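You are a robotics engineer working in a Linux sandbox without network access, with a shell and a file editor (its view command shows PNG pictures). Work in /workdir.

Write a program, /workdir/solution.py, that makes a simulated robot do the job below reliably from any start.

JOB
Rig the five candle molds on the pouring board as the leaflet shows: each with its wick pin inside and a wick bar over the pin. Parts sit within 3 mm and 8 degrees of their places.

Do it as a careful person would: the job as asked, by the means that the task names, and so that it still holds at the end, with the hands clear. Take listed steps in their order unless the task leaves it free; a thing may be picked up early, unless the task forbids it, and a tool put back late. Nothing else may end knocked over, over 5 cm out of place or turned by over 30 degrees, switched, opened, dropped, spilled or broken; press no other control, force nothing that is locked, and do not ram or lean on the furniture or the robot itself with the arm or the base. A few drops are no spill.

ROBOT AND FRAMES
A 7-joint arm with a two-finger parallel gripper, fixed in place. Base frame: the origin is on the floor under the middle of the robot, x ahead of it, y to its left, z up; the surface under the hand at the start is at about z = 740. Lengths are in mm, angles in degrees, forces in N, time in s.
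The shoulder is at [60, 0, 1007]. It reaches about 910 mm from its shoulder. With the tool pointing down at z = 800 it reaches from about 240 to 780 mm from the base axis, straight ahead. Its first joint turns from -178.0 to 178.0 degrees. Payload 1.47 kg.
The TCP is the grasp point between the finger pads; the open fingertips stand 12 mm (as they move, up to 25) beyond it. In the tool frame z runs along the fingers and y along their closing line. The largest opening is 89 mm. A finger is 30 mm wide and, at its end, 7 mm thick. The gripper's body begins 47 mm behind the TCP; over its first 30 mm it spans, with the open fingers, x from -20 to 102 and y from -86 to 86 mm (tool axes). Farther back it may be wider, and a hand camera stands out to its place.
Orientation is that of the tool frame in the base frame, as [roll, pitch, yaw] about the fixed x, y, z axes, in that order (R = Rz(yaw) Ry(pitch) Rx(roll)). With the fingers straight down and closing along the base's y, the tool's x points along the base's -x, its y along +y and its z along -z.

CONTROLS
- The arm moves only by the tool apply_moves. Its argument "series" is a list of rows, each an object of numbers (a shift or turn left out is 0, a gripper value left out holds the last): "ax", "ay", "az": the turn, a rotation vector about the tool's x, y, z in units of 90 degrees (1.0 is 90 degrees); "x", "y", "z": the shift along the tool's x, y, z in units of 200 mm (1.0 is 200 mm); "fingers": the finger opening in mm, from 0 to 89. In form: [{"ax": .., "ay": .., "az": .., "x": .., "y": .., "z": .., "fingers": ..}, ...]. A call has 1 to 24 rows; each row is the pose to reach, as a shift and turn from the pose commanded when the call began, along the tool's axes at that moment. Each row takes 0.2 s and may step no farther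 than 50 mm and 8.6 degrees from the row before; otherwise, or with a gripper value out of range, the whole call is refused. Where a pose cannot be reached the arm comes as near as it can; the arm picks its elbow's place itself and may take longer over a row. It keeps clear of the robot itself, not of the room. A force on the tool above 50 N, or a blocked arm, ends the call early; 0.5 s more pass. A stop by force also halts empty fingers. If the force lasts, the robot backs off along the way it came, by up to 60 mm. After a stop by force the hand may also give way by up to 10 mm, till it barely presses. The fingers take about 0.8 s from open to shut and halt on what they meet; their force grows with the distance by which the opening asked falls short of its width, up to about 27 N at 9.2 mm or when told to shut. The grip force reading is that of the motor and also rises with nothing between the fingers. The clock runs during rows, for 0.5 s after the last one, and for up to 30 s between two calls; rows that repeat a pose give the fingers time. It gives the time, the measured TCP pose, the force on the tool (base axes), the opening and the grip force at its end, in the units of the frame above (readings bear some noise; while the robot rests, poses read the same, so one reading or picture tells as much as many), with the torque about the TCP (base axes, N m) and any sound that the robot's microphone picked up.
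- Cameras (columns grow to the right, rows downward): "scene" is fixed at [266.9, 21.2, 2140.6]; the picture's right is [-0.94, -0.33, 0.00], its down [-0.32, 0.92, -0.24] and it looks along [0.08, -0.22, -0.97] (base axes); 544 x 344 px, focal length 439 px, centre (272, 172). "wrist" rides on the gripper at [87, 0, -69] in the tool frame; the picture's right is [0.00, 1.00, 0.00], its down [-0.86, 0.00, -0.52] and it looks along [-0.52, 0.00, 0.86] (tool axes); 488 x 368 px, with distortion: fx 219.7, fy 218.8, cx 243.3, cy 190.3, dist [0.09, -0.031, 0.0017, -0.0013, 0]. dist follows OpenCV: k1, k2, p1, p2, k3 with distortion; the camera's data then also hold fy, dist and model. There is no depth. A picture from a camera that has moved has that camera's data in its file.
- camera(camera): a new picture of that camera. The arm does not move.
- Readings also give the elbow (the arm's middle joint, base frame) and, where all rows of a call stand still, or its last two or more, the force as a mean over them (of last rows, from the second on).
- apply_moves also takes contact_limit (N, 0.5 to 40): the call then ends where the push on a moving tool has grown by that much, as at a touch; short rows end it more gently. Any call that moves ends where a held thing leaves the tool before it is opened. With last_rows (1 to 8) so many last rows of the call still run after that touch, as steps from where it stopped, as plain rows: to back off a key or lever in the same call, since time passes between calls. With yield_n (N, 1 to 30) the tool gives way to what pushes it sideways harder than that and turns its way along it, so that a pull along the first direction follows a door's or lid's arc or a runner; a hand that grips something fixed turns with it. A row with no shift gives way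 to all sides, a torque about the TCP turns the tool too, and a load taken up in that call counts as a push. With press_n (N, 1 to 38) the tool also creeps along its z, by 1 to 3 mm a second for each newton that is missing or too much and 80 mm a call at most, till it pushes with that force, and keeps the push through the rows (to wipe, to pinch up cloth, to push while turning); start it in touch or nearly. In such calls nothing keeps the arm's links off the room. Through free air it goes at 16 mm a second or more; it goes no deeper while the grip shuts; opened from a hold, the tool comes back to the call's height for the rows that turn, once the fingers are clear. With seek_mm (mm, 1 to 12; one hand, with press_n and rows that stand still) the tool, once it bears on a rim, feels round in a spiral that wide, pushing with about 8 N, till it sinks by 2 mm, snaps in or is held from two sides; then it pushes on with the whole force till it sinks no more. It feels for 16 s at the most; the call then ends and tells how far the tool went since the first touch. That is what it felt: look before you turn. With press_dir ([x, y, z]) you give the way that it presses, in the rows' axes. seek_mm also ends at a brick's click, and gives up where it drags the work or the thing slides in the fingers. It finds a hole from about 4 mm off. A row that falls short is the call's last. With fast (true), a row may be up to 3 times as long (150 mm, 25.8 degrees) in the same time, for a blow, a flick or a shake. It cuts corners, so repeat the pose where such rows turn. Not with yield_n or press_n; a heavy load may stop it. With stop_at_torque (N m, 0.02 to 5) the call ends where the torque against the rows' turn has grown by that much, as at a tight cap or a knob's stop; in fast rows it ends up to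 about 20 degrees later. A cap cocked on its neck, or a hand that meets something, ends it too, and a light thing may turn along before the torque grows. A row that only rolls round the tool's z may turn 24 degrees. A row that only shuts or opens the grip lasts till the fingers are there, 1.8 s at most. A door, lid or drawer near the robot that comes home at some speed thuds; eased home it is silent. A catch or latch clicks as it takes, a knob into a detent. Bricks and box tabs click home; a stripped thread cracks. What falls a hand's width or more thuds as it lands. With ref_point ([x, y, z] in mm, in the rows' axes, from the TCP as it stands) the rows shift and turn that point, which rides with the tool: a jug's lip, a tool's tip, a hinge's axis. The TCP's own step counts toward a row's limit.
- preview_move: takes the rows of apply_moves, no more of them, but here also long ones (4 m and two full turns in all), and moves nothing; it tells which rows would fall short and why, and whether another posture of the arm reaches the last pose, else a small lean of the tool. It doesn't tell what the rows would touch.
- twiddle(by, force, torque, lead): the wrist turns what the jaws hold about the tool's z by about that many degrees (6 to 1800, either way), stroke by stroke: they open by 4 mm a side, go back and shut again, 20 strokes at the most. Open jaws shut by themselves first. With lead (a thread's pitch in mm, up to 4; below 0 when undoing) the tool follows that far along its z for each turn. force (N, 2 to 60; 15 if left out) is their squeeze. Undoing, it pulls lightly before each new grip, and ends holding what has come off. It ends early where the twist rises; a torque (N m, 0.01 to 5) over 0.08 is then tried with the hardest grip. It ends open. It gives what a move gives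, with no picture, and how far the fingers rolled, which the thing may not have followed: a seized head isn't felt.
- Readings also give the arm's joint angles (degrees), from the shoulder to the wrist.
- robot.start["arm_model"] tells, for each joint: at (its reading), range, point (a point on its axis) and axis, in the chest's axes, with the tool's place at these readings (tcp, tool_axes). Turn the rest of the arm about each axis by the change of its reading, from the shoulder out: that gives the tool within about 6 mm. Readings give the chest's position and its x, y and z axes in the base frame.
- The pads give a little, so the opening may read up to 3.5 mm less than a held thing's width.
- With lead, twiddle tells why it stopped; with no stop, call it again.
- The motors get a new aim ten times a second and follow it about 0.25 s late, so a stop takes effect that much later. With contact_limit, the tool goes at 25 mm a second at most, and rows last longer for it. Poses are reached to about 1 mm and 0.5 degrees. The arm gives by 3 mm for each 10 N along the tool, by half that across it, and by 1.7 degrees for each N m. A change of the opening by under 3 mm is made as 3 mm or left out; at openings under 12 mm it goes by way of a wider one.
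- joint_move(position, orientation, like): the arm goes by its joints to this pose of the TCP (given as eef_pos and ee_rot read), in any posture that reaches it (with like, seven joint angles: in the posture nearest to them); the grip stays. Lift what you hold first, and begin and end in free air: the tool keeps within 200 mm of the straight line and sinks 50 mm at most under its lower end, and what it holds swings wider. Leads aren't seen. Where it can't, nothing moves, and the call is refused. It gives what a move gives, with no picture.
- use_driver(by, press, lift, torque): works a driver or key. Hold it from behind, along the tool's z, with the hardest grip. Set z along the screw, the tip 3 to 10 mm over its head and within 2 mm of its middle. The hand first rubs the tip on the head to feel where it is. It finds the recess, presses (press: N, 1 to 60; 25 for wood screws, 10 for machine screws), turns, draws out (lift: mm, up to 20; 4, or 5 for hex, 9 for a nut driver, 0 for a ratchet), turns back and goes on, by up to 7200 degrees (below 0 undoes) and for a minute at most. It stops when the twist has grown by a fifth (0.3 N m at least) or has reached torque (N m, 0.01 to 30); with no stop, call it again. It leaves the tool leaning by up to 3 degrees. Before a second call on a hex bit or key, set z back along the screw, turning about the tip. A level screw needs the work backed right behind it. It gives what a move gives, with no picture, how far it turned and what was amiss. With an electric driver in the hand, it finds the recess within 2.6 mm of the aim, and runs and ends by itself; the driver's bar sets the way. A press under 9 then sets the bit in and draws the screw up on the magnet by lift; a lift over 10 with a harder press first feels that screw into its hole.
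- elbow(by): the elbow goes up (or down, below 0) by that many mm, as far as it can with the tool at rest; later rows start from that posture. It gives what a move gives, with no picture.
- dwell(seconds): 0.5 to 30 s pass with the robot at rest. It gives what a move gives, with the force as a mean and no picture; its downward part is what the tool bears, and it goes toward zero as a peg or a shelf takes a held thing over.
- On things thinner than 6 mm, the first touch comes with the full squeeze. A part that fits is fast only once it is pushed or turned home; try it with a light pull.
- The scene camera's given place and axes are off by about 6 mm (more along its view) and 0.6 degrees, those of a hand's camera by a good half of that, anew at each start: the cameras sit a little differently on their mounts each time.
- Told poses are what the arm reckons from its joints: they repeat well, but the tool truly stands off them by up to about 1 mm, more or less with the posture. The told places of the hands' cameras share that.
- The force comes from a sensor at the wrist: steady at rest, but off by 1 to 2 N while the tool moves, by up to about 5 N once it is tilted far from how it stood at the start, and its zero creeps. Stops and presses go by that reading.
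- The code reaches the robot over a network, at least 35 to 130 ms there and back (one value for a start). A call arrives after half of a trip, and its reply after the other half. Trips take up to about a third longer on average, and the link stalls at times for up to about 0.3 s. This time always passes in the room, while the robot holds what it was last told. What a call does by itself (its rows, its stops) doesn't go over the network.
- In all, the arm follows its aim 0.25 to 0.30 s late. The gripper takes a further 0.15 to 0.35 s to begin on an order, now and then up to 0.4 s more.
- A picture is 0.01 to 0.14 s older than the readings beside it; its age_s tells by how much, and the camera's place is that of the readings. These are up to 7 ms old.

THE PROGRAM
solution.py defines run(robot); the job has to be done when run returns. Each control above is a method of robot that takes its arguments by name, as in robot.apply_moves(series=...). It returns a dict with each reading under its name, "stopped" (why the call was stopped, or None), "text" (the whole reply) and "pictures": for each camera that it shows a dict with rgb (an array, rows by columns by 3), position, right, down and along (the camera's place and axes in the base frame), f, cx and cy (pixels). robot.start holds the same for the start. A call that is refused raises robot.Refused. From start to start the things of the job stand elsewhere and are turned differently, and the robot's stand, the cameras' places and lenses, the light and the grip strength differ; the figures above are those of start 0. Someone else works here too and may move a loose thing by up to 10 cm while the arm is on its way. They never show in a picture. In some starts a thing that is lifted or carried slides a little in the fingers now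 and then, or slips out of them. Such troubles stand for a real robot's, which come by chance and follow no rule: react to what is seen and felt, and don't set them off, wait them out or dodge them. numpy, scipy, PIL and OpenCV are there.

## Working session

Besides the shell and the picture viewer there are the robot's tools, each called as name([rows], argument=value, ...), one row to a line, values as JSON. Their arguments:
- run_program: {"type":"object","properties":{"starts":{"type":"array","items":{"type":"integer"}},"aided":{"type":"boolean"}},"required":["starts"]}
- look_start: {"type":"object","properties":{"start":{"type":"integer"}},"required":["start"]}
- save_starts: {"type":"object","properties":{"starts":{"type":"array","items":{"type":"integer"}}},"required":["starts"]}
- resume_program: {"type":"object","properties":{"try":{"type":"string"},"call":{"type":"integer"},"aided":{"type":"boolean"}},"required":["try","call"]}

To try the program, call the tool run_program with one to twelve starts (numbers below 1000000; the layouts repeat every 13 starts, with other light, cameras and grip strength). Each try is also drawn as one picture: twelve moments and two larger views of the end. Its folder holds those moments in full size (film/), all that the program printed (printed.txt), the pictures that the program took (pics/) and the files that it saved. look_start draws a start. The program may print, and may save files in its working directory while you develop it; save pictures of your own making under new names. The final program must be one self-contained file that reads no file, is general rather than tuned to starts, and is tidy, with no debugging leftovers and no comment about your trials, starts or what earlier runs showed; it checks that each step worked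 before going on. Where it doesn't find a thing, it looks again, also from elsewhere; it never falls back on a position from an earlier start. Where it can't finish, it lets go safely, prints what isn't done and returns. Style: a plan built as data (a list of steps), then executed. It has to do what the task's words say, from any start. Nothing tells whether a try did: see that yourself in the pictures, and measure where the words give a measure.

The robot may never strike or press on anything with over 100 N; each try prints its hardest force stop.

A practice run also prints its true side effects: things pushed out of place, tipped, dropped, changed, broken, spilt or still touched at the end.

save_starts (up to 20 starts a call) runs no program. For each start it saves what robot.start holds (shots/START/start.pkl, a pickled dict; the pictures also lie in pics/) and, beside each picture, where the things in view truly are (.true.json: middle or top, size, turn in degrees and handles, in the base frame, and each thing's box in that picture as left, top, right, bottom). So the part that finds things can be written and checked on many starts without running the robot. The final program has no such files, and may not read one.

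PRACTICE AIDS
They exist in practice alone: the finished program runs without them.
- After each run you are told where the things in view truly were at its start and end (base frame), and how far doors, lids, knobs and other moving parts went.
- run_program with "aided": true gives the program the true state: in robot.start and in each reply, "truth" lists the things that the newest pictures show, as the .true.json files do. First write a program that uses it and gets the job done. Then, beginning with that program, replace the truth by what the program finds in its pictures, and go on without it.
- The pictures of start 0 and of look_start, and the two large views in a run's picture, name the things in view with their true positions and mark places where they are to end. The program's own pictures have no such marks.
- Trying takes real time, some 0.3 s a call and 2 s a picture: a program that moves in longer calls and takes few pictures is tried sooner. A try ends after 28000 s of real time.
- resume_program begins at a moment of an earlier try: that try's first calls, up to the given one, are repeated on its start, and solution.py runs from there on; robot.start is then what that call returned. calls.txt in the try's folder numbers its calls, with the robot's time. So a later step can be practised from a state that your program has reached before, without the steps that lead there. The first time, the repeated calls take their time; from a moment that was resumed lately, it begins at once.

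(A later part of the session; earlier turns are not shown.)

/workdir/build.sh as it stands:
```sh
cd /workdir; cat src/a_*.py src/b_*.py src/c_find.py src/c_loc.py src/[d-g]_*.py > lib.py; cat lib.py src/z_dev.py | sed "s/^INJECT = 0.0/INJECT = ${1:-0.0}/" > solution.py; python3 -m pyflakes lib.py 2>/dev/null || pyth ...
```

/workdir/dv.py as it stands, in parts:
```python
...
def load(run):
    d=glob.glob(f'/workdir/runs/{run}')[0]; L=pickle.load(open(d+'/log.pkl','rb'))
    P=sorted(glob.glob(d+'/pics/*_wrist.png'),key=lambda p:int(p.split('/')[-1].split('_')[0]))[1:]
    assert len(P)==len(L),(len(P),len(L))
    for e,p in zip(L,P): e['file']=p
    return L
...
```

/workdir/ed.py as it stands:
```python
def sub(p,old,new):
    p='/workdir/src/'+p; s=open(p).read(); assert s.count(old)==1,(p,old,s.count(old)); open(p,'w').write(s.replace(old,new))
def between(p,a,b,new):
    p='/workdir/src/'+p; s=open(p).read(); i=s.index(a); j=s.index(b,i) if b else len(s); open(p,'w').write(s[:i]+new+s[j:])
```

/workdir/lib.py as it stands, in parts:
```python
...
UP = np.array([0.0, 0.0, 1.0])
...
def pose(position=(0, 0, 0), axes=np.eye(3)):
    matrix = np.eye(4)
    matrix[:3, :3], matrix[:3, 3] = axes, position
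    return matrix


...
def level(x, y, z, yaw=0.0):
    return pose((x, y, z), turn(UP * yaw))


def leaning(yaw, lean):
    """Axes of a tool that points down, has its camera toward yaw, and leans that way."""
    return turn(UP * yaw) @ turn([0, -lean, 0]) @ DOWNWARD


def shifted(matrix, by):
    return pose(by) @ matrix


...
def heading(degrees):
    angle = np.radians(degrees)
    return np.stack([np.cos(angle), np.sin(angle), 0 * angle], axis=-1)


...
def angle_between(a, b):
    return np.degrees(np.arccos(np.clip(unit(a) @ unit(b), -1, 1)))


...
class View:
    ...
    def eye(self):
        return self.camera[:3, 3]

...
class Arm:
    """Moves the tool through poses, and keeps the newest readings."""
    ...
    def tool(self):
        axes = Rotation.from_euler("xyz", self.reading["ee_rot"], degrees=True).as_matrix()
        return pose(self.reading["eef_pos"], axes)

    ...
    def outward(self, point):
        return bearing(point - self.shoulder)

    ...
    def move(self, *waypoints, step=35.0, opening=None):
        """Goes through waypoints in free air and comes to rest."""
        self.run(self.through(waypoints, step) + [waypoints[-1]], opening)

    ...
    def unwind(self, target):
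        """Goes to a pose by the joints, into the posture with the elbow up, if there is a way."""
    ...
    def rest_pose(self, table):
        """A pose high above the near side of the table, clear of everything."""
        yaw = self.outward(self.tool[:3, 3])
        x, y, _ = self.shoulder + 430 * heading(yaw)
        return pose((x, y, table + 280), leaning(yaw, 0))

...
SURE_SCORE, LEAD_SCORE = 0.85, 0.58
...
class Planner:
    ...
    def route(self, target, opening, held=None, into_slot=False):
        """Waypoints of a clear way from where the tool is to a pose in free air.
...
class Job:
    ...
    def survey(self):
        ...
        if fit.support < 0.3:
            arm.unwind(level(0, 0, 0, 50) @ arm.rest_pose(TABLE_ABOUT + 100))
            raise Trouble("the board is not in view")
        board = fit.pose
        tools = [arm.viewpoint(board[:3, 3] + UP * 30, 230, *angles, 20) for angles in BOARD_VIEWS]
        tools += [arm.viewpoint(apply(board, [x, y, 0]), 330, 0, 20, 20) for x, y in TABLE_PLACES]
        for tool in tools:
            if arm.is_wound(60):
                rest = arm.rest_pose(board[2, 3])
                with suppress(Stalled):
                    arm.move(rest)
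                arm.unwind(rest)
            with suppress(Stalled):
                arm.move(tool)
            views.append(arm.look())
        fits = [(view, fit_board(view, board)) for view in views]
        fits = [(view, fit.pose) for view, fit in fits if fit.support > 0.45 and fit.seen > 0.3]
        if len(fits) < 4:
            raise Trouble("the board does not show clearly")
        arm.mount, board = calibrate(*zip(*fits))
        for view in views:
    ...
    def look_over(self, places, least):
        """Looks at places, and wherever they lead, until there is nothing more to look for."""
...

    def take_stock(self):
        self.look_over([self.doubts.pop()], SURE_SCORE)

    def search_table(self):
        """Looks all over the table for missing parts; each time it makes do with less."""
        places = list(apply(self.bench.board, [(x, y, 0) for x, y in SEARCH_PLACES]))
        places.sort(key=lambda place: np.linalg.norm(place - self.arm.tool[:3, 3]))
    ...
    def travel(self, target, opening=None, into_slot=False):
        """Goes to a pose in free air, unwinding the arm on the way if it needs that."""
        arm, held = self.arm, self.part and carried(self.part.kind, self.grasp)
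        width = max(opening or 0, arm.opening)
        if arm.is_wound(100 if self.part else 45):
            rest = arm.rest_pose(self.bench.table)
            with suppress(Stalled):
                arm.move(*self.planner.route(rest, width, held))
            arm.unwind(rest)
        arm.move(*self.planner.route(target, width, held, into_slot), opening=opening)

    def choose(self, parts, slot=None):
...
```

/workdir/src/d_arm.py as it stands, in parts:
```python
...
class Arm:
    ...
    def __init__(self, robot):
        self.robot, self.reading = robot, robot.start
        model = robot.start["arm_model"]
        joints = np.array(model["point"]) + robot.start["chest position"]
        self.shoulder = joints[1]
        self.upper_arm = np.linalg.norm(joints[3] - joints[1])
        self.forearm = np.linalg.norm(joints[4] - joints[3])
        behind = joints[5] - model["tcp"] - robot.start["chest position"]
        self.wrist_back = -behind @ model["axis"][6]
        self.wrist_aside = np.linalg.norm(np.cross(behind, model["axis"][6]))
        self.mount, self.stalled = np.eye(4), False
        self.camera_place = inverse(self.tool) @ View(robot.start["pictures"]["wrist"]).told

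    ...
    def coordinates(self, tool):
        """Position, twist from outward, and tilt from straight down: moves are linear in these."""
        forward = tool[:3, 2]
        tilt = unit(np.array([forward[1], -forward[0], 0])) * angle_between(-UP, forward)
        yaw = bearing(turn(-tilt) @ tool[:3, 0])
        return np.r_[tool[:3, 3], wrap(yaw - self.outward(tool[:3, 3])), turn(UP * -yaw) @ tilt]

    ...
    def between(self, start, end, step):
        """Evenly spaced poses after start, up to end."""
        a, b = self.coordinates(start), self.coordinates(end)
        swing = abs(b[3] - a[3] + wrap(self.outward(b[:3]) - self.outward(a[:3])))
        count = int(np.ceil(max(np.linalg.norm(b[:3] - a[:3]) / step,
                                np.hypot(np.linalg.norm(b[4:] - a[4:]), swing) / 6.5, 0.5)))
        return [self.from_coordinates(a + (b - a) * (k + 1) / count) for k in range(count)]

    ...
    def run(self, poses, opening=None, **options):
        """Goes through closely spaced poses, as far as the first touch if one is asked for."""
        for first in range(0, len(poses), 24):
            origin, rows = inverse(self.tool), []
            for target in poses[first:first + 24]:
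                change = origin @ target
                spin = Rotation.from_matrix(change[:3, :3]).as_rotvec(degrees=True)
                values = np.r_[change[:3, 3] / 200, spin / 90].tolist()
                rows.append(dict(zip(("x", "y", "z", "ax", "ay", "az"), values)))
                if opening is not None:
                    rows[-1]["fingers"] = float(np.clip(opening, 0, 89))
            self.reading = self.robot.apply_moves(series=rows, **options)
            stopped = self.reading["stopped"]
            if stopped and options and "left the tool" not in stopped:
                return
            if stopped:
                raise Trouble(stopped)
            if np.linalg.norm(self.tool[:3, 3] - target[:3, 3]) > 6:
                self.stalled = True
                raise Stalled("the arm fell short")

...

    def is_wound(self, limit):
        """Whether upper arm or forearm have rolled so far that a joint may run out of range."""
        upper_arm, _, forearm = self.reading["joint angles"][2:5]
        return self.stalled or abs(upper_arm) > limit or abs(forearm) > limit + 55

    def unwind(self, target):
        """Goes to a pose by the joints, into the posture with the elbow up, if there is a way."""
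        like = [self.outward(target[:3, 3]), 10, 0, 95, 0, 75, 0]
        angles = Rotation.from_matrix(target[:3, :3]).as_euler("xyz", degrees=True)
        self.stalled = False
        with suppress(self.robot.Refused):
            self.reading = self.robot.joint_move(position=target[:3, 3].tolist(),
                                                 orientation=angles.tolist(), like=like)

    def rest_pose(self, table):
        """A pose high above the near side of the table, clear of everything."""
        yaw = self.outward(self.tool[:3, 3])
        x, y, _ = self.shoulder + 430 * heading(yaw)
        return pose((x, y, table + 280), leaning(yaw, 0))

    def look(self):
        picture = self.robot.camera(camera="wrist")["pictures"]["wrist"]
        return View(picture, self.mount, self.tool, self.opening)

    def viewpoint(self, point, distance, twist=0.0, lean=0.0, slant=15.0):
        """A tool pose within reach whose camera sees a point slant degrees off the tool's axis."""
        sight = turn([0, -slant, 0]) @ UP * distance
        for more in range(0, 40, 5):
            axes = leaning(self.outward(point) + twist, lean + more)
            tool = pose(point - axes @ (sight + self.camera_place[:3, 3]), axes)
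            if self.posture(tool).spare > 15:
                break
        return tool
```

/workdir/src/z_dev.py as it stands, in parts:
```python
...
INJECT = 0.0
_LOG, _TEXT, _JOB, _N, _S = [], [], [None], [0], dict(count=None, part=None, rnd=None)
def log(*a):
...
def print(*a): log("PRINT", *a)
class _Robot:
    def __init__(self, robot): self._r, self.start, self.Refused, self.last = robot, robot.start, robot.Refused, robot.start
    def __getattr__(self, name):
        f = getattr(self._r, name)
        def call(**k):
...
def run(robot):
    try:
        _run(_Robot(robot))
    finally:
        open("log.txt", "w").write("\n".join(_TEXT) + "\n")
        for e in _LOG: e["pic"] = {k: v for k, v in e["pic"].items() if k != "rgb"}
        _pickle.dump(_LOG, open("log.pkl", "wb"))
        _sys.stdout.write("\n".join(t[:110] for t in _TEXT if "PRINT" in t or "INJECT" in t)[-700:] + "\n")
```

```bash
cd /workdir; ls runs/019_start204 | head; head -c 600 runs/019_start204/calls.txt; echo; grep -n -i "short\|left" runs/019_start204/calls.txt | cut -c1-200 | head; python - <<'E'
from dv import *
L=load('018_start128')
for e in L:
    if 245<e['n']<286: print(e['n'],e['name'][:12],np.round(e['reading']['joint angles']),e['tool'][:3,3].round())
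E
```

```text
calls.txt
film
film.png
pics
printed.txt
solution.py
1 0.1 s camera
2 3.8 s joint_move
3 5.3 s apply_moves
4 5.3 s camera
5 9.6 s apply_moves
6 9.6 s camera
7 11.3 s apply_moves
8 11.4 s camera
9 15.2 s apply_moves
10 15.2 s camera
11 16.8 s apply_moves
12 16.9 s camera
13 20.7 s apply_moves
14 20.7 s camera
15 22.5 s apply_moves
16 22.5 s camera
17 27.3 s apply_moves
18 27.4 s camera
19 29.7 s apply_moves
20 29.8 s camera
21 32.2 s apply_moves
22 32.2 s camera
23 33.8 s apply_moves
24 36.0 s joint_move
25 38.6 s apply_moves
26 38.7 s camera
27 41.3 s apply_moves
28 41.3 s camera
29 43.9 s apply_moves
30 43.9 s camera
31 63.5 s apply_moves
32 63
251 look_around< [-23.  45.  -7.  57.  13.  79.  81.] [ 673. -271.  933.]
253 look_around< [-28.   9.   6. 133.  -4.   3.   3.] [ 592. -210.  906.]
255 look_around< [-25.  40.   5.  66.  -4.  72.   2.] [ 679. -245.  935.]
257 look_around< [-26.  47.  19.  56. -22.  81. -78.] [ 693. -222.  933.]
276 look_around< [-77.  46.  44.  67. 158. -77. -80.] [ 375. -390.  932.]
280 look_around< [-52.  16.   0. 102.   6.  68.  38.] [ 396. -398.  932.]
282 look_around< [-52.  19.   4.  97.  -2.  72.   1.] [ 413. -391.  934.]
284 look_around< [-53.   9.  12. 112. -11.  61. -78.] [ 416. -354.  932.]
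```

```bash
cd /workdir; python - <<'E'
from ed import *
sub('z_dev.py','''                self.last = r
                if r["stopped"]''','''                self.last = r
                _MOVES.append(dict(n=_N[0], name=name, k=k, **{a: r.get(a) for a in ("eef_pos", "ee_rot", "joint angles", "gripper_width", "stopped", "time", "elbow")}, text=r["text"][:600]))
                if r["stopped"]''')
sub('z_dev.py','_LOG, _TEXT,','_MOVES = []\n_LOG, _TEXT,')
sub('z_dev.py','''        _pickle.dump(_LOG, open("log.pkl", "wb"))
''','''        _pickle.dump(_LOG, open("log.pkl", "wb")); _pickle.dump(_MOVES, open("moves.pkl", "wb"))
''')
E
cp lib.py old/final_v1.py; sh build.sh
```

```text
(no output)
```

run_program(starts=[203,204,207], aided=true)

```text
start 203: the program ran to its end; ended at 726 s after 413 calls; force stops 0; side effects: none; picture: runs/020_start203/film.png
truly, at the start (base frame, mm): wick pin middle [759.0, -267.0, 784.0], turned 141.0 degrees; wick pin middle [462.0, -189.0, 784.0], turned -178.0 degrees; wick pin middle [637.0, -304.0, 784.0], turned -149.0 degrees; wick pin middle [532.0, -252.0, 784.0], turned -162.0 degrees; wick pin middle [444.0, -28.0, 784.0], turned -15.0 degrees; hexagonal mold middle [736.0, 220.0, 772.0], turned 64.0 degrees; round mold middle [538.0, 153.0, 772.0], turned 94.0 degrees; diamond mold middle [650.0, 299.0, 772.0], turned 94.0 degrees; oval mold middle [397.0, 90.0, 772.0], turned 145.0 degrees; square mold middle [744.0, -64.0, 772.0], turned -116.0 degrees; wick bar middle [465.0, 216.0, 746.0], turned 28.0 degrees; wick bar middle [518.0, 45.0, 746.0], turned 143.0 degrees; wick bar middle [743.0, -168.0, 746.0], turned 64.0 degrees; wick bar middle [775.0, -388.0, 746.0], turned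 -57.0 degrees; wick bar middle [555.0, -110.0, 746.0], turned 95.0 degrees
truly, at the end (base frame, mm): wick pin middle [645.0, 129.0, 805.0], turned 172.0 degrees; wick pin middle [644.0, 50.0, 805.0], turned -119.0 degrees; wick pin middle [644.0, -110.0, 805.0], turned -134.0 degrees; wick pin middle [644.0, -190.0, 805.0], turned -147.0 degrees; wick pin middle [644.0, -30.0, 805.0], turned -16.0 degrees; hexagonal mold middle [644.0, 130.0, 793.0], turned 89.0 degrees; round mold middle [644.0, 49.0, 793.0], turned 124.0 degrees; diamond mold middle [645.0, -30.0, 793.0], turned 90.0 degrees; oval mold middle [644.0, -110.0, 793.0], turned 91.0 degrees; square mold middle [644.0, -190.0, 793.0], turned 180.0 degrees; wick bar middle [645.0, -190.0, 832.0], turned 0.0 degrees; wick bar middle [645.0, -110.0, 832.0], turned -179.0 degrees; wick bar middle [646.0, 130.0, 832.0], turned -1.0 degrees; wick bar middle [644.0, 50.0, 832.0], turned 0.0 degrees; wick bar middle [644.0, -30.0, 832.0], turned -1.0 degrees
[39] PRINT make room: stopped in row 3: the held thing left the tool; the commanded pose is now the measured o
[117] PRINT pin in the round seat: stopped in row 9: the held thing left the tool; the commanded pose is now t
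[413] PRINT All five molds are rigged.

start 204: the program ran to its end; ended at 984 s after 514 calls; force stops 0; side effects: none; picture: runs/020_start204/film.png
truly, at the start (base frame, mm): wick pin middle [363.0, -706.0, 784.0], turned 119.0 degrees; wick pin middle [346.0, -371.0, 784.0], turned 125.0 degrees; wick pin middle [143.0, -591.0, 784.0], turned -17.0 degrees; wick pin middle [389.0, -610.0, 784.0], turned 129.0 degrees; wick pin middle [400.0, -296.0, 784.0], turned 93.0 degrees; hexagonal mold middle [572.0, -484.0, 772.0], turned 124.0 degrees; round mold middle [718.0, -323.0, 772.0], turned 92.0 degrees; diamond mold middle [879.0, -190.0, 772.0], turned -151.0 degrees; oval mold middle [454.0, -343.0, 772.0], turned 179.0 degrees; square mold middle [316.0, -303.0, 772.0], turned 65.0 degrees; wick bar middle [470.0, -123.0, 746.0], turned -164.0 degrees; wick bar middle [532.0, -156.0, 746.0], turned 89.0 degrees; wick bar middle [211.0, -510.0, 746.0], turned -4.0 degrees; wick bar middle [218.0, -349.0, 746.0], turned -34.0 degrees; wick bar middle [269.0, -447.0, 746.0], turned -33.0 degrees
truly, at the end (base frame, mm): wick pin middle [653.0, -258.0, 805.0], turned 149.0 degrees; wick pin middle [540.0, -370.0, 805.0], turned 129.0 degrees; wick pin middle [483.0, -427.0, 805.0], turned 13.0 degrees; wick pin middle [596.0, -314.0, 805.0], turned -163.0 degrees; wick pin middle [427.0, -484.0, 805.0], turned 79.0 degrees; hexagonal mold middle [653.0, -258.0, 793.0], turned 165.0 degrees; round mold middle [597.0, -314.0, 793.0], turned 107.0 degrees; diamond mold middle [540.0, -371.0, 793.0], turned -135.0 degrees; oval mold middle [484.0, -428.0, 793.0], turned -135.0 degrees; square mold middle [427.0, -484.0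, 793.0], turned -45.0 degrees; wick bar middle [427.0, -483.0, 832.0], turned 135.0 degrees; wick bar middle [654.0, -258.0, 832.0], turned 135.0 degrees; wick bar middle [597.0, -314.0, 832.0], turned -45.0 degrees; wick bar middle [483.0, -427.0, 832.0], turned -45.0 degrees; wick bar middle [540.0, -371.0, 832.0], turned -45.0 degrees
[79] PRINT pin in the diamond seat: the pin slipped out
[102] PRINT pin in the round seat: stopped in row 7: the held thing left the tool; the commanded pose is now t
[150] PRINT pin in the round seat: stopped in row 6: the held thing left the tool; the commanded pose is now t
[290] PRINT diamond in the diamond seat: stopped in row 8: the held thing left the tool; the commanded pose is
[514] PRINT All five molds are rigged.

start 207: the program ran to its end; ended at 2133 s after 1024 calls; force stops 0; side effects: none; picture: runs/020_start207/film.png
truly, at the start (base frame, mm): wick pin middle [201.0, -525.0, 784.0], turned -118.0 degrees; wick pin middle [131.0, -756.0, 784.0], turned 59.0 degrees; wick pin middle [416.0, -592.0, 784.0], turned 138.0 degrees; wick pin middle [293.0, -779.0, 784.0], turned -165.0 degrees; wick pin middle [178.0, -616.0, 784.0], turned 20.0 degrees; hexagonal mold middle [188.0, -436.0, 772.0], turned 133.0 degrees; round mold middle [440.0, -310.0, 772.0], turned -123.0 degrees; diamond mold middle [472.0, -127.0, 772.0], turned 58.0 degrees; oval mold middle [710.0, -205.0, 772.0], turned 114.0 degrees; square mold middle [298.0, -353.0, 772.0], turned 50.0 degrees; wick bar middle [360.0, -326.0, 746.0], turned 108.0 degrees; wick bar middle [398.0, -222.0, 746.0], turned -170.0 degrees; wick bar middle [509.0, -558.0, 746.0], turned -131.0 degrees; wick bar middle [95.0, -690.0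, 746.0], turned 67.0 degrees; wick bar middle [269.0, -422.0, 746.0], turned -49.0 degrees
truly, at the end (base frame, mm): wick pin middle [321.0, -589.0, 805.0], turned -82.0 degrees; wick pin middle [491.0, -420.0, 805.0], turned 104.0 degrees; wick pin middle [435.0, -476.0, 805.0], turned 152.0 degrees; wick pin middle [547.0, -364.0, 805.0], turned -120.0 degrees; wick pin middle [378.0, -533.0, 805.0], turned 35.0 degrees; hexagonal mold middle [547.0, -364.0, 793.0], turned -135.0 degrees; round mold middle [491.0, -420.0, 793.0], turned -78.0 degrees; diamond mold middle [435.0, -477.0, 793.0], turned 45.0 degrees; oval mold middle [377.0, -533.0, 793.0], turned 44.0 degrees; square mold middle [321.0, -589.0, 793.0], turned -45.0 degrees; wick bar middle [377.0, -533.0, 832.0], turned 135.0 degrees; wick bar middle [435.0, -476.0, 832.0], turned 135.0 degrees; wick bar middle [548.0, -363.0, 832.0], turned -44.0 degrees; wick bar middle [491.0, -420.0, 832.0], turned 135.0 degrees; wick bar middle [320.0, -589.0, 832.0], turned -45.0 degrees
 short
[243] PRINT free the hand: the arm fell short
[247] PRINT free the hand: the arm fell short
[251] PRINT free the hand: the arm fell short
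[255] PRINT free the hand: the arm fell short
[259] PRINT free the hand: the arm fell short
[263] PRINT free the hand: the arm fell short
[267] PRINT free the hand: the arm fell short
[270] PRINT free the hand: stopped in row 3: the held thing left the tool; the commanded pose is now the measu
[732] PRINT oval in the oval seat: stopped in row 6: the held thing left the tool; the commanded pose is now t
[745] PRINT pick up a fallen part: stopped in row 6: the held thing left the tool; the commanded pose is now t
[992] PRINT All five molds are rigged.
```

```bash
cd /workdir; grep -n "PRINT\| pick \|unwound" runs/020_start207/log.txt | cut -d: -f2- | awk -F'[][]' '$2>85 && $2<125' | cut -c1-130; python - <<'E'
import pickle,numpy as np
M=pickle.load(open('runs/020_start207/moves.pkl','rb'))
first=[int(l[1:l.index(']')]) for l in open('runs/020_start207/log.txt') if 'fell short' in l]; print(first[0],len(first))
for m in M:
    if first[0]-5<m['n']<first[0]+14: print(m['n'],m['name'],len(m['k'].get('series',[])),np.round(m['joint angles']),np.round(m['eef_pos']),np.round(m['ee_rot']),m['gripper_width'])
print([m['text'] for m in M if m['n']==first[0]])
print(pickle.load(open('shots/0/start.pkl','rb'))['arm_model']['range'])
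E
```

```text
[90] PRINT pin in the square seat: stopped in row 7: the held thing left the tool; the commanded pose is now the measured one
[108] STEP pick up a fallen part
[108]  pick pin@[-183, 160, 9] tilt97 [31.  0.  0.  0.] 5 False
143 32
139 apply_moves 16 [ -45.   29.  -38.  140.  174.   43. -158.] [  88. -516.  768.] [-180.  -60.  -86.] 26.7
140 apply_moves 3 [ -45.   29.  -38.  140.  174.   43. -158.] [  88. -516.  768.] [-180.  -60.  -86.] 4.9
141 apply_moves 8 [  -3.   13.  -82.  139.  165.   23. -155.] [  89. -516.  895.] [-180.  -60.  -86.] 4.9
142 apply_moves 11 [  50.  -38. -106.   83.  143.  -86. -150.] [  83. -430. 1019.] [180.   0. -87.] 4.9
143 apply_moves 7 [  79.  -46. -149.   57.  161.  -95. -168.] [  76. -461.  979.] [180.  13. -88.] 4.9
144 dwell 0 [  79.  -46. -149.   57.  161.  -95. -168.] [  75. -461.  979.] [180.  13. -88.] 4.9
145 apply_moves 2 [  79.  -46. -149.   57.  161.  -95. -168.] [  75. -461.  979.] [180.  13. -88.] 4.9
146 apply_moves 3 [  60.  -27. -133.   82.  160.  -80. -164.] [  74. -430. 1019.] [-180.   -0.  -88.] 4.9
147 apply_moves 7 [  77.  -46. -149.   57.  161.  -95. -168.] [  69. -462.  978.] [-180.   13.  -89.] 4.9
148 dwell 0 [  77.  -46. -148.   57.  161.  -94. -168.] [  69. -462.  979.] [-180.   13.  -89.] 4.9
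149 apply_moves 2 [  77.  -46. -148.   57.  161.  -94. -168.] [  69. -462.  979.] [-180.   13.  -89.] 4.9
150 apply_moves 3 [  59.  -27. -132.   81.  160.  -80. -163.] [  69. -430. 1020.] [180.   0. -89.] 4.9
151 apply_moves 7 [  78.  -46. -149.   57.  161.  -95. -168.] [  65. -462.  979.] [180.  13. -89.] 4.9
152 dwell 0 [  77.  -46. -149.   57.  161.  -95. -168.] [  65. -462.  979.] [180.  13. -89.] 4.9
153 apply_moves 2 [  77.  -46. -149.   57.  161.  -95. -168.] [  65. -462.  979.] [180.  13. -89.] 4.9
154 apply_moves 3 [  60.  -27. -134.   81.  161.  -80. -164.] [  65. -430. 1019.] [-180.    0.  -89.] 4.9
155 apply_moves 7 [  76.  -46. -146.   57.  159.  -95. -167.] [  63. -462.  979.] [180.  12. -90.] 4.9
156 dwell 0 [  76.  -46. -146.   58.  159.  -95. -166.] [  63. -462.  979.] [180.  12. -90.] 4.9
["time: 342.8\neef_pos: [75.7, -461.3, 978.8]\nee_rot: [180.0, 12.8, -87.9]\nft_force: [1.0, -0.2, 0.0]\ntorque: [0.01, 0.13, 0.03]\ngripper_width: 4.9\ngrasp_force: 24.2\njoint angles: [78.6, -45.9, -149.3, 56.9, 160.9, -94.6, -168.0]\nelbow: [39.1, -242.1, 1179.0]\nout of reach, approached as far as the arm can: row 3 (row 3: joint 6 at its end (1 is at the shoulder); short by 19.0 mm and 5.0 degrees)\njoints allow a turn about the tool's z of: [350.0, -10.0]\nchest position: [-0.0, 0.1, 1007.0]\nchest axes: [[1.0, 0.0, 0.0], [0.0, 1.0, 0.0], [0.0, 0.0, 1.0]]"]
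[[-175.0, 175.0], [-116.0, 118.0], [-175.0, 175.0], [-3.0, 181.0], [-175.0, 175.0], [-95.0, 178.0], [-175.0, 175.0]]
```

```bash
cd /workdir; awk -F'[][]' '$2>=108 && $2<=143' runs/020_start207/log.txt | cut -c1-110 | grep -v "STEP\|missing"; python - <<'E'
import pickle,numpy as np
M=pickle.load(open('runs/020_start207/moves.pkl','rb'))
for m in M:
    if 108<m['n']<140 and len(m['k'].get('series',[0]*9))>3: print(m['n'],m['name'][:5],len(m['k'].get('series',[])),np.round(m['joint angles']),np.round(m['eef_pos']),np.round(m['ee_rot']),m['gripper_width'])
E
awk -F'[][]' '$2>=270' runs/020_start207/log.txt | grep "STEP search\|PRINT\|search pin . [1-9]\|search pin . 0\.[89]" | cut -c1-100 | head -20; cat src/x_sing.py src/x_wind.py
```

```text
[108]   search pin 4 1.53 [-183, 160, 9] 97
[108]  pick pin@[-183, 160, 9] tilt97 [31.  0.  0.  0.] 5 False
[112]   closed 4.9
[115]   lower 0.7 [-0. -0.  0.  0.] [0.6, 0.4, 0.8]
[118]  around [-302, 186, 13]
[126]   unwound [-87.  -9.   0. 118.   0.  71.   0.] None 289.1
[128]   search pin 4 1.48 [-272, 217, 9] 97
[128]  around [-183, 160, 9]
[137]   search pin 4 1.4 [-272, 217, 9] 97
[137]  pick pin@[-272, 217, 9] tilt97 [  2.   0. -60.   0.] 5 False
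[141]   closed 4.9
[143] PRINT pick up a fallen part: the arm fell short
109 apply 10 [-60.  15. -15. 111.   5.  54. -35.] [ 209. -502.  892.] [-180.    0.  -42.] 56.3
110 apply 16 [-62.  28. -11. 116.   9.  37. -37.] [ 209. -502.  768.] [-180.    0.  -42.] 56.3
112 apply 8 [-60.  15. -14. 111.   4.  55. -34.] [ 209. -502.  895.] [-180.    0.  -42.] 4.9
113 apply 8 [-65.  18. -24. 108.   9.  56.  -6.] [  88. -534.  895.] [180.  -0. -87.] 4.9
114 apply 15 [-67.  30. -21. 113.  16.  40. -11.] [  88. -535.  778.] [-180.   -0.  -87.] 4.9
115 apply 11 [-67.  31. -21. 112.  16.  39. -11.] [  88. -535.  768.] [180.   0. -87.] 4.9
117 apply 10 [-64.  18. -25. 108.   9.  55.  -6.] [  88. -535.  892.] [180.   0. -87.] 15.9
119 apply 15 [-60.  24. -38.  97.  24.  67.  70.] [  63. -559.  932.] [-180.    8. -177.] 0.0
121 apply 17 [-52. -11. -44. 152. -49.   2.  38.] [  84. -460.  903.] [180. -35. -87.] 0.0
123 apply 8 [-54.  40. -49.  77.  28.  83. -16.] [  91. -585.  932.] [180.   8. -87.] 0.0
125 apply 7 [-26. -18. -55. 118. -15.  72.  12.] [  82. -429. 1019.] [-180.   -0.  -87.] 0.0
126 joint 0 [-87.  -9.   0. 118.   0.  71.   0.] [  82. -429. 1018.] [180.  -0. -87.] 0.0
127 apply 15 [-87.  20.   6.  97. -11.  65. -79.] [ 117. -557.  931.] [-180.    8.    3.] 0.0
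129 apply 24 [-70.  12. -13. 108.  11.  63.  64.] [ 161. -503.  932.] [-180.    8. -152.] 0.0
132 apply 17 [-68. -20. -16. 164. -38.   0.  28.] [ 165. -397.  903.] [180. -35. -75.] 0.0
134 apply 8 [-46.  25. -35.  94.  14.  75. -10.] [ 198. -518.  931.] [-180.    8.  -75.] 0.0
136 apply 15 [-46.  11. -24. 110.  -4.  60. -83.] [ 217. -486.  932.] [-180.    8.   15.] 0.0
138 apply 20 [ -54.    3.  -33.  139.  173.   21. -173.] [  87. -516.  892.] [-180.  -60.  -85.] 26.7
139 apply 16 [ -45.   29.  -38.  140.  174.   43. -158.] [  88. -516.  768.] [-180.  -60.  -86.] 26.7
[270] PRINT free the hand: stopped in row 3: the held thing left the tool; the commanded pose is now
[281]   search pin 4 1.22 [-261, 265, 8] 99
[290]   search pin 4 1.36 [-261, 265, 9] 96
[299]   search pin 4 1.34 [-261, 265, 9] 95
[308]   search pin 4 1.37 [-261, 265, 9] 96
[317]   search pin 4 1.32 [-261, 265, 9] 95
[326]   search pin 4 1.32 [-261, 265, 9] 96
[335]   search pin 4 1.35 [-261, 265, 9] 96
[344]   search pin 4 1.36 [-261, 265, 9] 95
[353]   search pin 4 1.32 [-261, 265, 9] 96
[362]   search pin 4 1.32 [-261, 265, 9] 96
[371]   search pin 4 1.29 [-261, 265, 9] 96
[380]   search pin 4 1.32 [-261, 265, 9] 96
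[389]   search pin 4 1.33 [-261, 265, 9] 95
[398]   search pin 4 1.3 [-261, 265, 9] 95
[407]   search pin 4 1.34 [-261, 265, 9] 96
[416]   search pin 4 1.29 [-261, 265, 9] 95
[425]   search pin 4 1.32 [-261, 265, 9] 96
[434]   search pin 4 1.29 [-261, 265, 9] 96
[443]   search pin 4 1.32 [-261, 265, 9] 96

def run(robot):
    arm=Arm(robot)
    def at(d,z,tw,ln,az=-33): return pose(arm.shoulder*[1,1,0]+heading(az)*d+UP*z,leaning(az+tw,ln))
    arm.unwind(at(600,1000,0,0))
    for tw,ln in ((0,45),(10,45),(25,45),(0,60),(15,60),(20,30)):
        print('tw',tw,'ln',ln)
        try:
            arm.move(at(650,950,0,0)); arm.move(at(800,930,tw,ln))
            for d,z in ((830,880),(750,900),(680,900),(600,900)):
                t=at(d,z,tw,ln); t0=arm.reading['time']
                ok=arm.run(arm.between(arm.tool,t,35)+[t]); e=inverse(t)@arm.tool
                print(' ',d,ok,round(arm.reading['time']-t0,1),e[:3,3].round(1),np.round(arm.reading['joint angles']).astype(int),np.round(arm.posture(t)[2:]).astype(int),int(arm.reading['elbow'][2]))
        except Trouble as e: print(e,arm.reading['joint angles'])
    r=robot.preview_move(series=[dict(z=0.5),dict(z=1.5),dict(z=2.0,ax=0.2)]); print({k:v for k,v in r.items()})

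def run(robot):
    arm=Arm(robot)
    rest=level(0,0,0,25)@arm.rest_pose(740)
    arm.unwind(rest)
    J=lambda: np.round(arm.reading['joint angles']).astype(int).tolist()
    az=arm.outward(rest[:3,3]); ang=Rotation.from_matrix(rest[:3,:3]).as_euler('xyz',degrees=True).tolist()
    def go(like):
        try:
            arm.reading=robot.joint_move(position=rest[:3,3].tolist(),orientation=ang,like=[float(x) for x in like]); return J()
        except robot.Refused as e: return 'REFUSED '+str(e)[:40]
    for w in (-70,-110,-140,110):
        print(w,[go([az-w*f,0,w*f,118,0,70,0]) for f in (.5,1)])
        near=pose((*(arm.shoulder+330*heading(az))[:2],960),leaning(az,35))
        arm.move(near); a=J(); arm.move(rest); print('  near',a,'rest',J())
        r=go([az,10,0,95,0,75,0]); print('  back',r)
        if isinstance(r,str):
            for k in range(3): print('   half',go((np.array(J())+[az,10,0,95,0,75,0])/2))
            print('  back',go([az,10,0,95,0,75,0]))
```

```bash
cd /workdir; python - <<'E'
import pickle,numpy as np
from u3 import A,pose,Rotation
for r in (203,204,207):
  M=pickle.load(open(f'runs/020_start{r}/moves.pkl','rb')); out=[]
  for m in M:
    J=m['joint angles']
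    if (J[5]<-8 or abs(J[4])>70) and len(m['k'].get('series',[0]*9))>6 and not(r==207 and 143<m['n']<270):
        c=A.coordinates(pose(m['eef_pos'],Rotation.from_euler('xyz',m['ee_rot'],degrees=True).as_matrix()))
        out.append(f"{m['n']} {np.round(J[2:]).astype(int).tolist()} {c[3:6].round().astype(int).tolist()}")
  print(r,' | '.join(out[:14]))
E
```

```text
203 137 [-40, 152, 73, 57, -139] [57, 0, -60] | 138 [-39, 147, 94, 73, -163] [57, 0, -60] | 140 [-42, 152, 72, 56, -138] [57, 0, -60]
204 112 [-76, 128, 175, 11, -130] [-16, 0, -60] | 113 [-66, 127, 172, 23, -92] [-16, 0, -60] | 115 [-79, 131, 148, 16, -86] [-16, 0, -60] | 278 [6, 122, 14, -13, -14] [0, 0, -40] | 279 [5, 122, 14, -15, -14] [0, 0, -40] | 313 [-56, 155, -16, -52, 24] [0, 0, -61] | 314 [-39, 146, -6, -71, 32] [0, 0, -61] | 315 [-38, 145, -6, -73, 34] [1, 0, -61] | 317 [-53, 154, -16, -56, 26] [0, 0, -61]
207 53 [-30, 147, -11, -37, 14] [0, 0, -55] | 80 [-20, 147, -8, -37, 10] [0, 0, -55] | 138 [-33, 139, 173, 21, -173] [2, 0, -60] | 139 [-38, 140, 174, 43, -158] [1, 0, -60] | 141 [-82, 139, 165, 23, -155] [1, 0, -60] | 142 [-106, 83, 143, -86, -150] [0, 0, 0] | 143 [-149, 57, 161, -95, -168] [0, 0, 13] | 271 [-139, 81, 163, -80, -166] [0, 0, 0] | 585 [-21, 130, 79, 72, -139] [62, 0, -65] | 586 [-19, 127, 89, 73, -154] [62, 0, -65] | 587 [-18, 126, 90, 74, -156] [62, 0, -65] | 589 [-22, 131, 81, 72, -142] [62, 0, -65] | 742 [57, 125, -4, -9, -39] [24, 0, -50] | 743 [44, 120, -8, -22, -45] [24, 0, -50]
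```

```bash
cd /workdir; cat > src/x_flip.py <<'E'

def run(robot):
    arm=Arm(robot)
    arm.unwind(level(0,0,0,25)@arm.rest_pose(740))
    az=arm.outward(arm.tool[:3,3])-25
    J=lambda: np.round(arm.reading['joint angles']).astype(int).tolist()[2:]
    def at(d,z,tw,ln,da=0): return pose(arm.shoulder*[1,1,0]+heading(az+da)*d+UP*z,leaning(az+da+tw,ln))
    def mv(*p):
        try: arm.move(*p); return ''
        except Stalled: return 'STALL'
    def jm(t,j6):
        like=[arm.outward(t[:3,3]),10,0,95,0,j6,0]
        ang=Rotation.from_matrix(t[:3,:3]).as_euler('xyz',degrees=True).tolist()
        try: arm.reading=robot.joint_move(position=t[:3,3].tolist(),orientation=ang,like=[float(x) for x in like]); return J()
        except robot.Refused as e: return 'REFUSED'
    for pre,d,tw,ln,mode in [(90,515,2,60,0),(-90,515,-2,60,0),(-90,515,-16,60,0),(90,450,10,60,0),(-90,450,-10,70,0),(90,560,20,70,0),(90,515,2,60,1),(-90,450,-10,70,1),(90,515,15,60,1),(-90,515,-6,60,1)]:
        mv(at(500,932,-pre,-8,15),at(520,932,pre,-8,15)); s=mv(at(d,895,tw,ln)); mv(at(d,860,tw,ln),at(d,895,tw,ln)); a=J()
        if mode: s+=mv(at(430,1020,0,0),at(470,980,0,-20)); s+=str(J())
        r=at(500,1020,0,62); s+=mv(r); b=J(); c=jm(r,0); e=jm(at(430,1020,0,0),75)
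        print(pre,d,tw,ln,a,s,b,c,e)
        if e=='REFUSED':
            mv(at(430,1020,0,0)); print('  ',J(),jm(at(430,1020,0,0),75))
E
cat lib.py src/x_flip.py > solution.py
```

```text
(no output)
```

run_program(starts=[12], aided=true)

```text
start 12: the program ran to its end; ended at 266 s after 75 calls; force stops 0; side effects: none; picture: runs/021_start12/film.png
truly, at the start (base frame, mm): wick pin middle [201.0, -525.0, 784.0], turned -118.0 degrees; wick pin middle [131.0, -756.0, 784.0], turned 59.0 degrees; wick pin middle [416.0, -592.0, 784.0], turned 138.0 degrees; wick pin middle [293.0, -779.0, 784.0], turned -165.0 degrees; wick pin middle [178.0, -616.0, 784.0], turned 20.0 degrees; hexagonal mold middle [188.0, -436.0, 772.0], turned 133.0 degrees; round mold middle [440.0, -310.0, 772.0], turned -123.0 degrees; diamond mold middle [472.0, -127.0, 772.0], turned 58.0 degrees; oval mold middle [710.0, -205.0, 772.0], turned 114.0 degrees; square mold middle [298.0, -353.0, 772.0], turned 50.0 degrees; wick bar middle [360.0, -326.0, 746.0], turned 108.0 degrees; wick bar middle [398.0, -222.0, 746.0], turned -170.0 degrees; wick bar middle [509.0, -558.0, 746.0], turned -131.0 degrees; wick bar middle [95.0, -690.0, 746.0], turned 67.0 degrees; wick bar middle [269.0, -422.0, 746.0], turned -49.0 degrees
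truly, at the end (base frame, mm): wick pin middle [201.0, -525.0, 784.0], turned -118.0 degrees; wick pin middle [131.0, -756.0, 784.0], turned 59.0 degrees; wick pin middle [416.0, -592.0, 784.0], turned 138.0 degrees; wick pin middle [293.0, -779.0, 784.0], turned -165.0 degrees; wick pin middle [178.0, -616.0, 784.0], turned 20.0 degrees; hexagonal mold middle [188.0, -436.0, 772.0], turned 133.0 degrees; round mold middle [440.0, -310.0, 772.0], turned -123.0 degrees; diamond mold middle [472.0, -127.0, 772.0], turned 58.0 degrees; oval mold middle [710.0, -205.0, 772.0], turned 114.0 degrees; square mold middle [298.0, -353.0, 772.0], turned 50.0 degrees; wick bar middle [360.0, -326.0, 746.0], turned 108.0 degrees; wick bar middle [398.0, -222.0, 746.0], turned -170.0 degrees; wick bar middle [509.0, -558.0, 746.0], turned -131.0 degrees; wick bar middle [95.0, -690.0, 746.0], turned 67.0 degrees; wick bar middle [269.0, -422.0, 746.0], turned -49.0 degrees
90 515 2 60 [-3, 138, 174, 20, -176]  [18, 134, 165, 2, -160] [45, 155, -37, -31, 38] [-2, 118, 0, 71, 0]
-90 515 -2 60 [-65, 154, -17, -53, 35]  [-133, 154, -41, -32, 42] [44, 155, -38, -31, 39] [-1, 118, 0, 71, 0]
-90 515 -16 60 [-21, 140, -141, 25, 154]  [-28, 135, -156, 3, 147] [44, 155, -38, -31, 38] [-1, 118, 0, 71, 0]
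90 450 10 60 [15, 153, 153, 25, -158]  [31, 135, 156, 3, -148] [45, 155, -37, -31, 38] [-1, 118, 0, 71, 0]
-90 450 -10 70 [-20, 159, -158, 42, 165]  [-30, 135, -156, 3, 147] [44, 154, -39, -31, 39] [-1, 118, 0, 71, 0]
90 560 20 70 [18, 136, 140, 40, -160]  [30, 135, 156, 3, -148] [44, 155, -38, -31, 39] [-1, 118, 0, 71, 0]
90 515 2 60 [-6, 139, 173, 21, -175] [-71, 90, 26, 98, -21] [-122, 141, 129, 13, -108] [45, 155, -38, -32, 39] [0, 118, 0, 71, 0]
-90 450 -10 70 [-19, 159, -158, 42, 165] [-60, 91, 19, 95, -16] [-49, 139, -137, 8, 121] [45, 155, -38, -32, 39] [0, 118, 0, 71, 0]
90 515 15 60 [10, 140, 143, 25, -154] [40, 92, -10, 92, 8] [-34, 156, 29, -30, -28] [45, 155, -38, -31, 39] [-1, 118, 0, 71, 0]
-90 515 -6 60 [-21, 139, -164, 21, 169] [-57, 91, 18, 95, -15] [24, 157, -18, -28, 18] [45, 155, -36, -32, 38] [-2, 118, 0, 71, 0]
```

```bash
cd /workdir; python - <<'E'
from ed import *
between('d_arm.py','    def is_wound(self, limit):','    def look(self):','''    def is_wound(self, limit):
        """Whether upper arm or forearm have rolled so far that a joint may run out of range."""
        upper_arm, _, forearm = self.reading["joint angles"][2:5]
        return self.tangled or abs(upper_arm) > limit or abs(forearm) > limit + 55

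    def unwind(self, target):
        """Goes to a pose by the joints, into the posture with the elbow up, if there is a way."""
        wrist = 70 - angle_between(target[:3, 2], -UP)
        like = [self.outward(target[:3, 3]), 10, 0, 95, 0, wrist, 0]
        angles = Rotation.from_matrix(target[:3, :3]).as_euler("xyz", degrees=True)
        self.tangled = True
        with suppress(self.robot.Refused):
            self.reading = self.robot.joint_move(position=target[:3, 3].tolist(),
                                                 orientation=angles.tolist(), like=like)
            self.tangled = False

    def rest_pose(self, table, lean=0):
        """A pose high above the near side of the table, clear of everything."""
        yaw = self.outward(self.tool[:3, 3])
        x, y, _ = self.shoulder + (430 + lean) * heading(yaw)
        return pose((x, y, table + 280), leaning(yaw, lean))

    def straighten(self, table, route=lambda target: [target]):
        """Goes to the rest pose and unwinds there.

        A wrist that has turned over can only be turned back by way of a pose that stretches it.
        """
        turned_over = self.tangled or abs(self.reading["joint angles"][4]) > 100
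        stops = [self.rest_pose(table, lean) for lean in ((62, 0) if turned_over else (0,))]
        with suppress(Stalled):
            self.move(*route(stops[0]))
        for stop in stops:
            self.unwind(stop)

''')
sub('d_arm.py','self.mount, self.stalled = np.eye(4), False','self.mount, self.tangled = np.eye(4), False')
sub('d_arm.py','                self.stalled = True\n','                self.tangled = True\n')
sub('g_job.py','''                rest = arm.rest_pose(board[2, 3])
                with suppress(Stalled):
                    arm.move(rest)
                arm.unwind(rest)
''','''                arm.straighten(board[2, 3])
''')
sub('g_job.py','''        width = max(opening or 0, arm.opening)
        if arm.is_wound(100 if self.part else 45):
            rest = arm.rest_pose(self.bench.table)
            with suppress(Stalled):
                arm.move(*self.planner.route(rest, width, held))
            arm.unwind(rest)
        arm.move(*self.planner.route(target, width, held, into_slot), opening=opening)
''','''        route = partial(self.planner.route, opening=max(opening or 0, arm.opening), held=held)
        if arm.is_wound(100 if self.part else 45):
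            arm.straighten(self.bench.table, route)
        arm.move(*route(target, into_slot=into_slot), opening=opening)
''')
sub('g_job.py','''    def take_stock(self):
        self.look_over([self.doubts.pop()], SURE_SCORE)
''','''    def take_stock(self):
        """Looks at the newest place in doubt, which also settles those right beside it."""
        place = self.doubts[-1]
        self.doubts = [other for other in self.doubts if np.linalg.norm((other - place)[:2]) > 40]
        self.look_over([place], SURE_SCORE)
''')
E
sh build.sh; cat > src/x_flip2.py <<'E'

import pickle
def run(robot):
    now=robot.start
    class R: pass
    r=R(); r.start=pickle.load(open('/workdir/shots/12/start.pkl','rb')); arm=Arm(r); arm.robot=robot; arm.reading=now
    J=lambda: np.round(arm.reading['joint angles']).astype(int).tolist()
    print(J()); u=arm.unwind
    def unwind(t): print(' before',J()); u(t); print(' after',J(),arm.tangled,arm.opening,arm.reading['stopped'])
    arm.unwind=unwind
    for k in range(3):
        arm.straighten(740)
        if not arm.tangled: break
E
cat lib.py src/x_flip2.py > solution.py; ls shots/12/start.pkl; sed -n 141,147p runs/020_start207/calls.txt
```

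```text
shots/12/start.pkl
141 338.4 s apply_moves
142 341.3 s apply_moves
143 342.8 s apply_moves
144 344.9 s dwell
145 346.0 s apply_moves
146 347.3 s apply_moves
147 348.7 s apply_moves
```

resume_program(try="020_start207", call=143)

```text
start 207: the program ran to its end; ended at 352 s after 6 calls; force stops 0; side effects: wick pin is still touched; picture: runs/022_start207/film.png
truly, at the start (base frame, mm): wick pin middle [201.0, -525.0, 784.0], turned -118.0 degrees; wick pin middle [131.0, -756.0, 784.0], turned 59.0 degrees; wick pin middle [416.0, -592.0, 784.0], turned 138.0 degrees; wick pin middle [293.0, -779.0, 784.0], turned -165.0 degrees; wick pin middle [178.0, -616.0, 784.0], turned 20.0 degrees; hexagonal mold middle [188.0, -436.0, 772.0], turned 133.0 degrees; round mold middle [440.0, -310.0, 772.0], turned -123.0 degrees; diamond mold middle [472.0, -127.0, 772.0], turned 58.0 degrees; oval mold middle [710.0, -205.0, 772.0], turned 114.0 degrees; square mold middle [298.0, -353.0, 772.0], turned 50.0 degrees; wick bar middle [360.0, -326.0, 746.0], turned 108.0 degrees; wick bar middle [398.0, -222.0, 746.0], turned -170.0 degrees; wick bar middle [509.0, -558.0, 746.0], turned -131.0 degrees; wick bar middle [95.0, -690.0, 746.0], turned 67.0 degrees; wick bar middle [269.0, -422.0, 746.0], turned -49.0 degrees
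truly, at the end (base frame, mm): 
[79, -46, -149, 57, 161, -95, -168]
 before [-128, -22, 45, 139, 139, 7, -124]
 after [-128, -22, 45, 139, 139, 7, -124] True 4.9 None
 before [-128, -22, 45, 139, 139, 7, -124]
 after [-128, -22, 45, 139, 139, 7, -124] True 4.9 None
 before [-128, -23, 45, 140, 139, 8, -124]
 after [-128, -23, 45, 140, 139, 8, -124] True 4.9 None
 before [-128, -23, 45, 140, 139, 8, -124]
 after [-89, -9, 1, 118, 0, 71, 0] False 4.9 None
```

```bash
cd /workdir; cat > src/x_flip2.py <<'E'

import pickle
def run(robot):
    now=robot.start
    class R: pass
    r=R(); r.start=pickle.load(open('/workdir/shots/12/start.pkl','rb')); arm=Arm(r); arm.robot=robot; arm.reading=now
    J=lambda: np.round(arm.reading['joint angles']).astype(int).tolist()
    def jm(t,like):
        ang=Rotation.from_matrix(t[:3,:3]).as_euler('xyz',degrees=True).tolist()
        try: arm.reading=robot.joint_move(position=t[:3,3].tolist(),orientation=ang,like=[float(x) for x in like]); return J()
        except robot.Refused as e: return str(e)[:230]
    t=arm.rest_pose(740,62)
    with suppress(Stalled): arm.move(t)
    print(J(),arm.tool[:3,3].round()); az=arm.outward(t[:3,3])
    print(jm(t,[az,10,0,95,0,8,0]))
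    print(jm(arm.rest_pose(740,45),[az,10,0,95,0,25,0]))
    print(J())
    with suppress(Stalled): arm.move(shifted(t,130*heading(az)+UP*60)); print('out',J())
    with suppress(Stalled): arm.move(arm.rest_pose(740)); print('rest',J())
    print(jm(arm.rest_pose(740),[az,10,0,95,0,70,0]))
E
cat lib.py src/x_flip2.py > solution.py
```

```text
(no output)
```

resume_program(try="020_start207", call=143)

```text
start 207: the program ran to its end; ended at 357 s after 6 calls; force stops 0; side effects: wick pin is still touched; picture: runs/023_start207/film.png
truly, at the start (base frame, mm): wick pin middle [201.0, -525.0, 784.0], turned -118.0 degrees; wick pin middle [131.0, -756.0, 784.0], turned 59.0 degrees; wick pin middle [416.0, -592.0, 784.0], turned 138.0 degrees; wick pin middle [293.0, -779.0, 784.0], turned -165.0 degrees; wick pin middle [178.0, -616.0, 784.0], turned 20.0 degrees; hexagonal mold middle [188.0, -436.0, 772.0], turned 133.0 degrees; round mold middle [440.0, -310.0, 772.0], turned -123.0 degrees; diamond mold middle [472.0, -127.0, 772.0], turned 58.0 degrees; oval mold middle [710.0, -205.0, 772.0], turned 114.0 degrees; square mold middle [298.0, -353.0, 772.0], turned 50.0 degrees; wick bar middle [360.0, -326.0, 746.0], turned 108.0 degrees; wick bar middle [398.0, -222.0, 746.0], turned -170.0 degrees; wick bar middle [509.0, -558.0, 746.0], turned -131.0 degrees; wick bar middle [95.0, -690.0, 746.0], turned 67.0 degrees; wick bar middle [269.0, -422.0, 746.0], turned -49.0 degrees
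truly, at the end (base frame, mm): 
[-128, -22, 45, 139, 139, 7, -124] [  77. -491. 1020.]
it found no way there; nothing moved
[-60, -26, -33, 149, -47, 11, 35]
[-60, -26, -33, 149, -47, 11, 35]
out [-84, 5, -15, 112, -104, -10, 100]
rest [-48, 32, -64, 83, -150, -82, 156]
it found no way there; nothing moved
```

```bash
cd /workdir; python - <<'E'
from ed import *
between('d_arm.py','    def straighten(','    def look(self):','''    def straighten(self, table, route=lambda target: [target]):
        """Goes to the rest pose and unwinds there.

        A wrist that has turned over can only be turned back by way of leans that stretch it.
        """
        turned_over = self.tangled or abs(self.reading["joint angles"][4]) > 100
        with suppress(Stalled):
            self.move(*route(self.rest_pose(table, 62 if turned_over else 0)))
        for lean in (0, 30, 0, 45, 0, 62, 0):
            self.unwind(self.rest_pose(table, lean))
            if lean == 0 and not self.tangled:
                return

''')
E
sh build.sh; cat > src/x_flip.py <<'E'

def run(robot):
    arm=Arm(robot); rnd=np.random.default_rng(int(robot.start['eef_pos'][0]*10))
    arm.unwind(level(0,0,0,25)@arm.rest_pose(740))
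    az=arm.outward(arm.tool[:3,3])-25
    J=lambda: np.round(arm.reading['joint angles']).astype(int).tolist()[2:6]
    def at(d,z,tw,ln,da=0): return pose(arm.shoulder*[1,1,0]+heading(az+da)*d+UP*z,leaning(az+da+tw,ln))
    def mv(*p):
        try: arm.move(*p); return ''
        except Stalled: return 'STALL'
    u=arm.unwind; T=[]
    def unwind(t): u(t); T.append('x' if arm.tangled else 'o')
    arm.unwind=unwind
    for k in range(14):
        T.clear(); s=''
        for j in range(8):
            pre=rnd.choice([-90,90]); s=mv(at(520,932,pre,-8,15),at(rnd.uniform(450,560),895,rnd.normal(0,6),rnd.uniform(50,70)))
            if k%3: s+=mv(at(rnd.uniform(430,600),rnd.uniform(930,1020),rnd.normal(0,3),rnd.uniform(-20,0)))
            if s or abs(J()[2])>100: break
        a=J()
        for n in range(3):
            arm.straighten(740); T.append(' ')
            if not arm.is_wound(45): break
        print(a,s,''.join(T),J())
E
cat lib.py src/x_flip.py > solution.py
```

```text
(no output)
```

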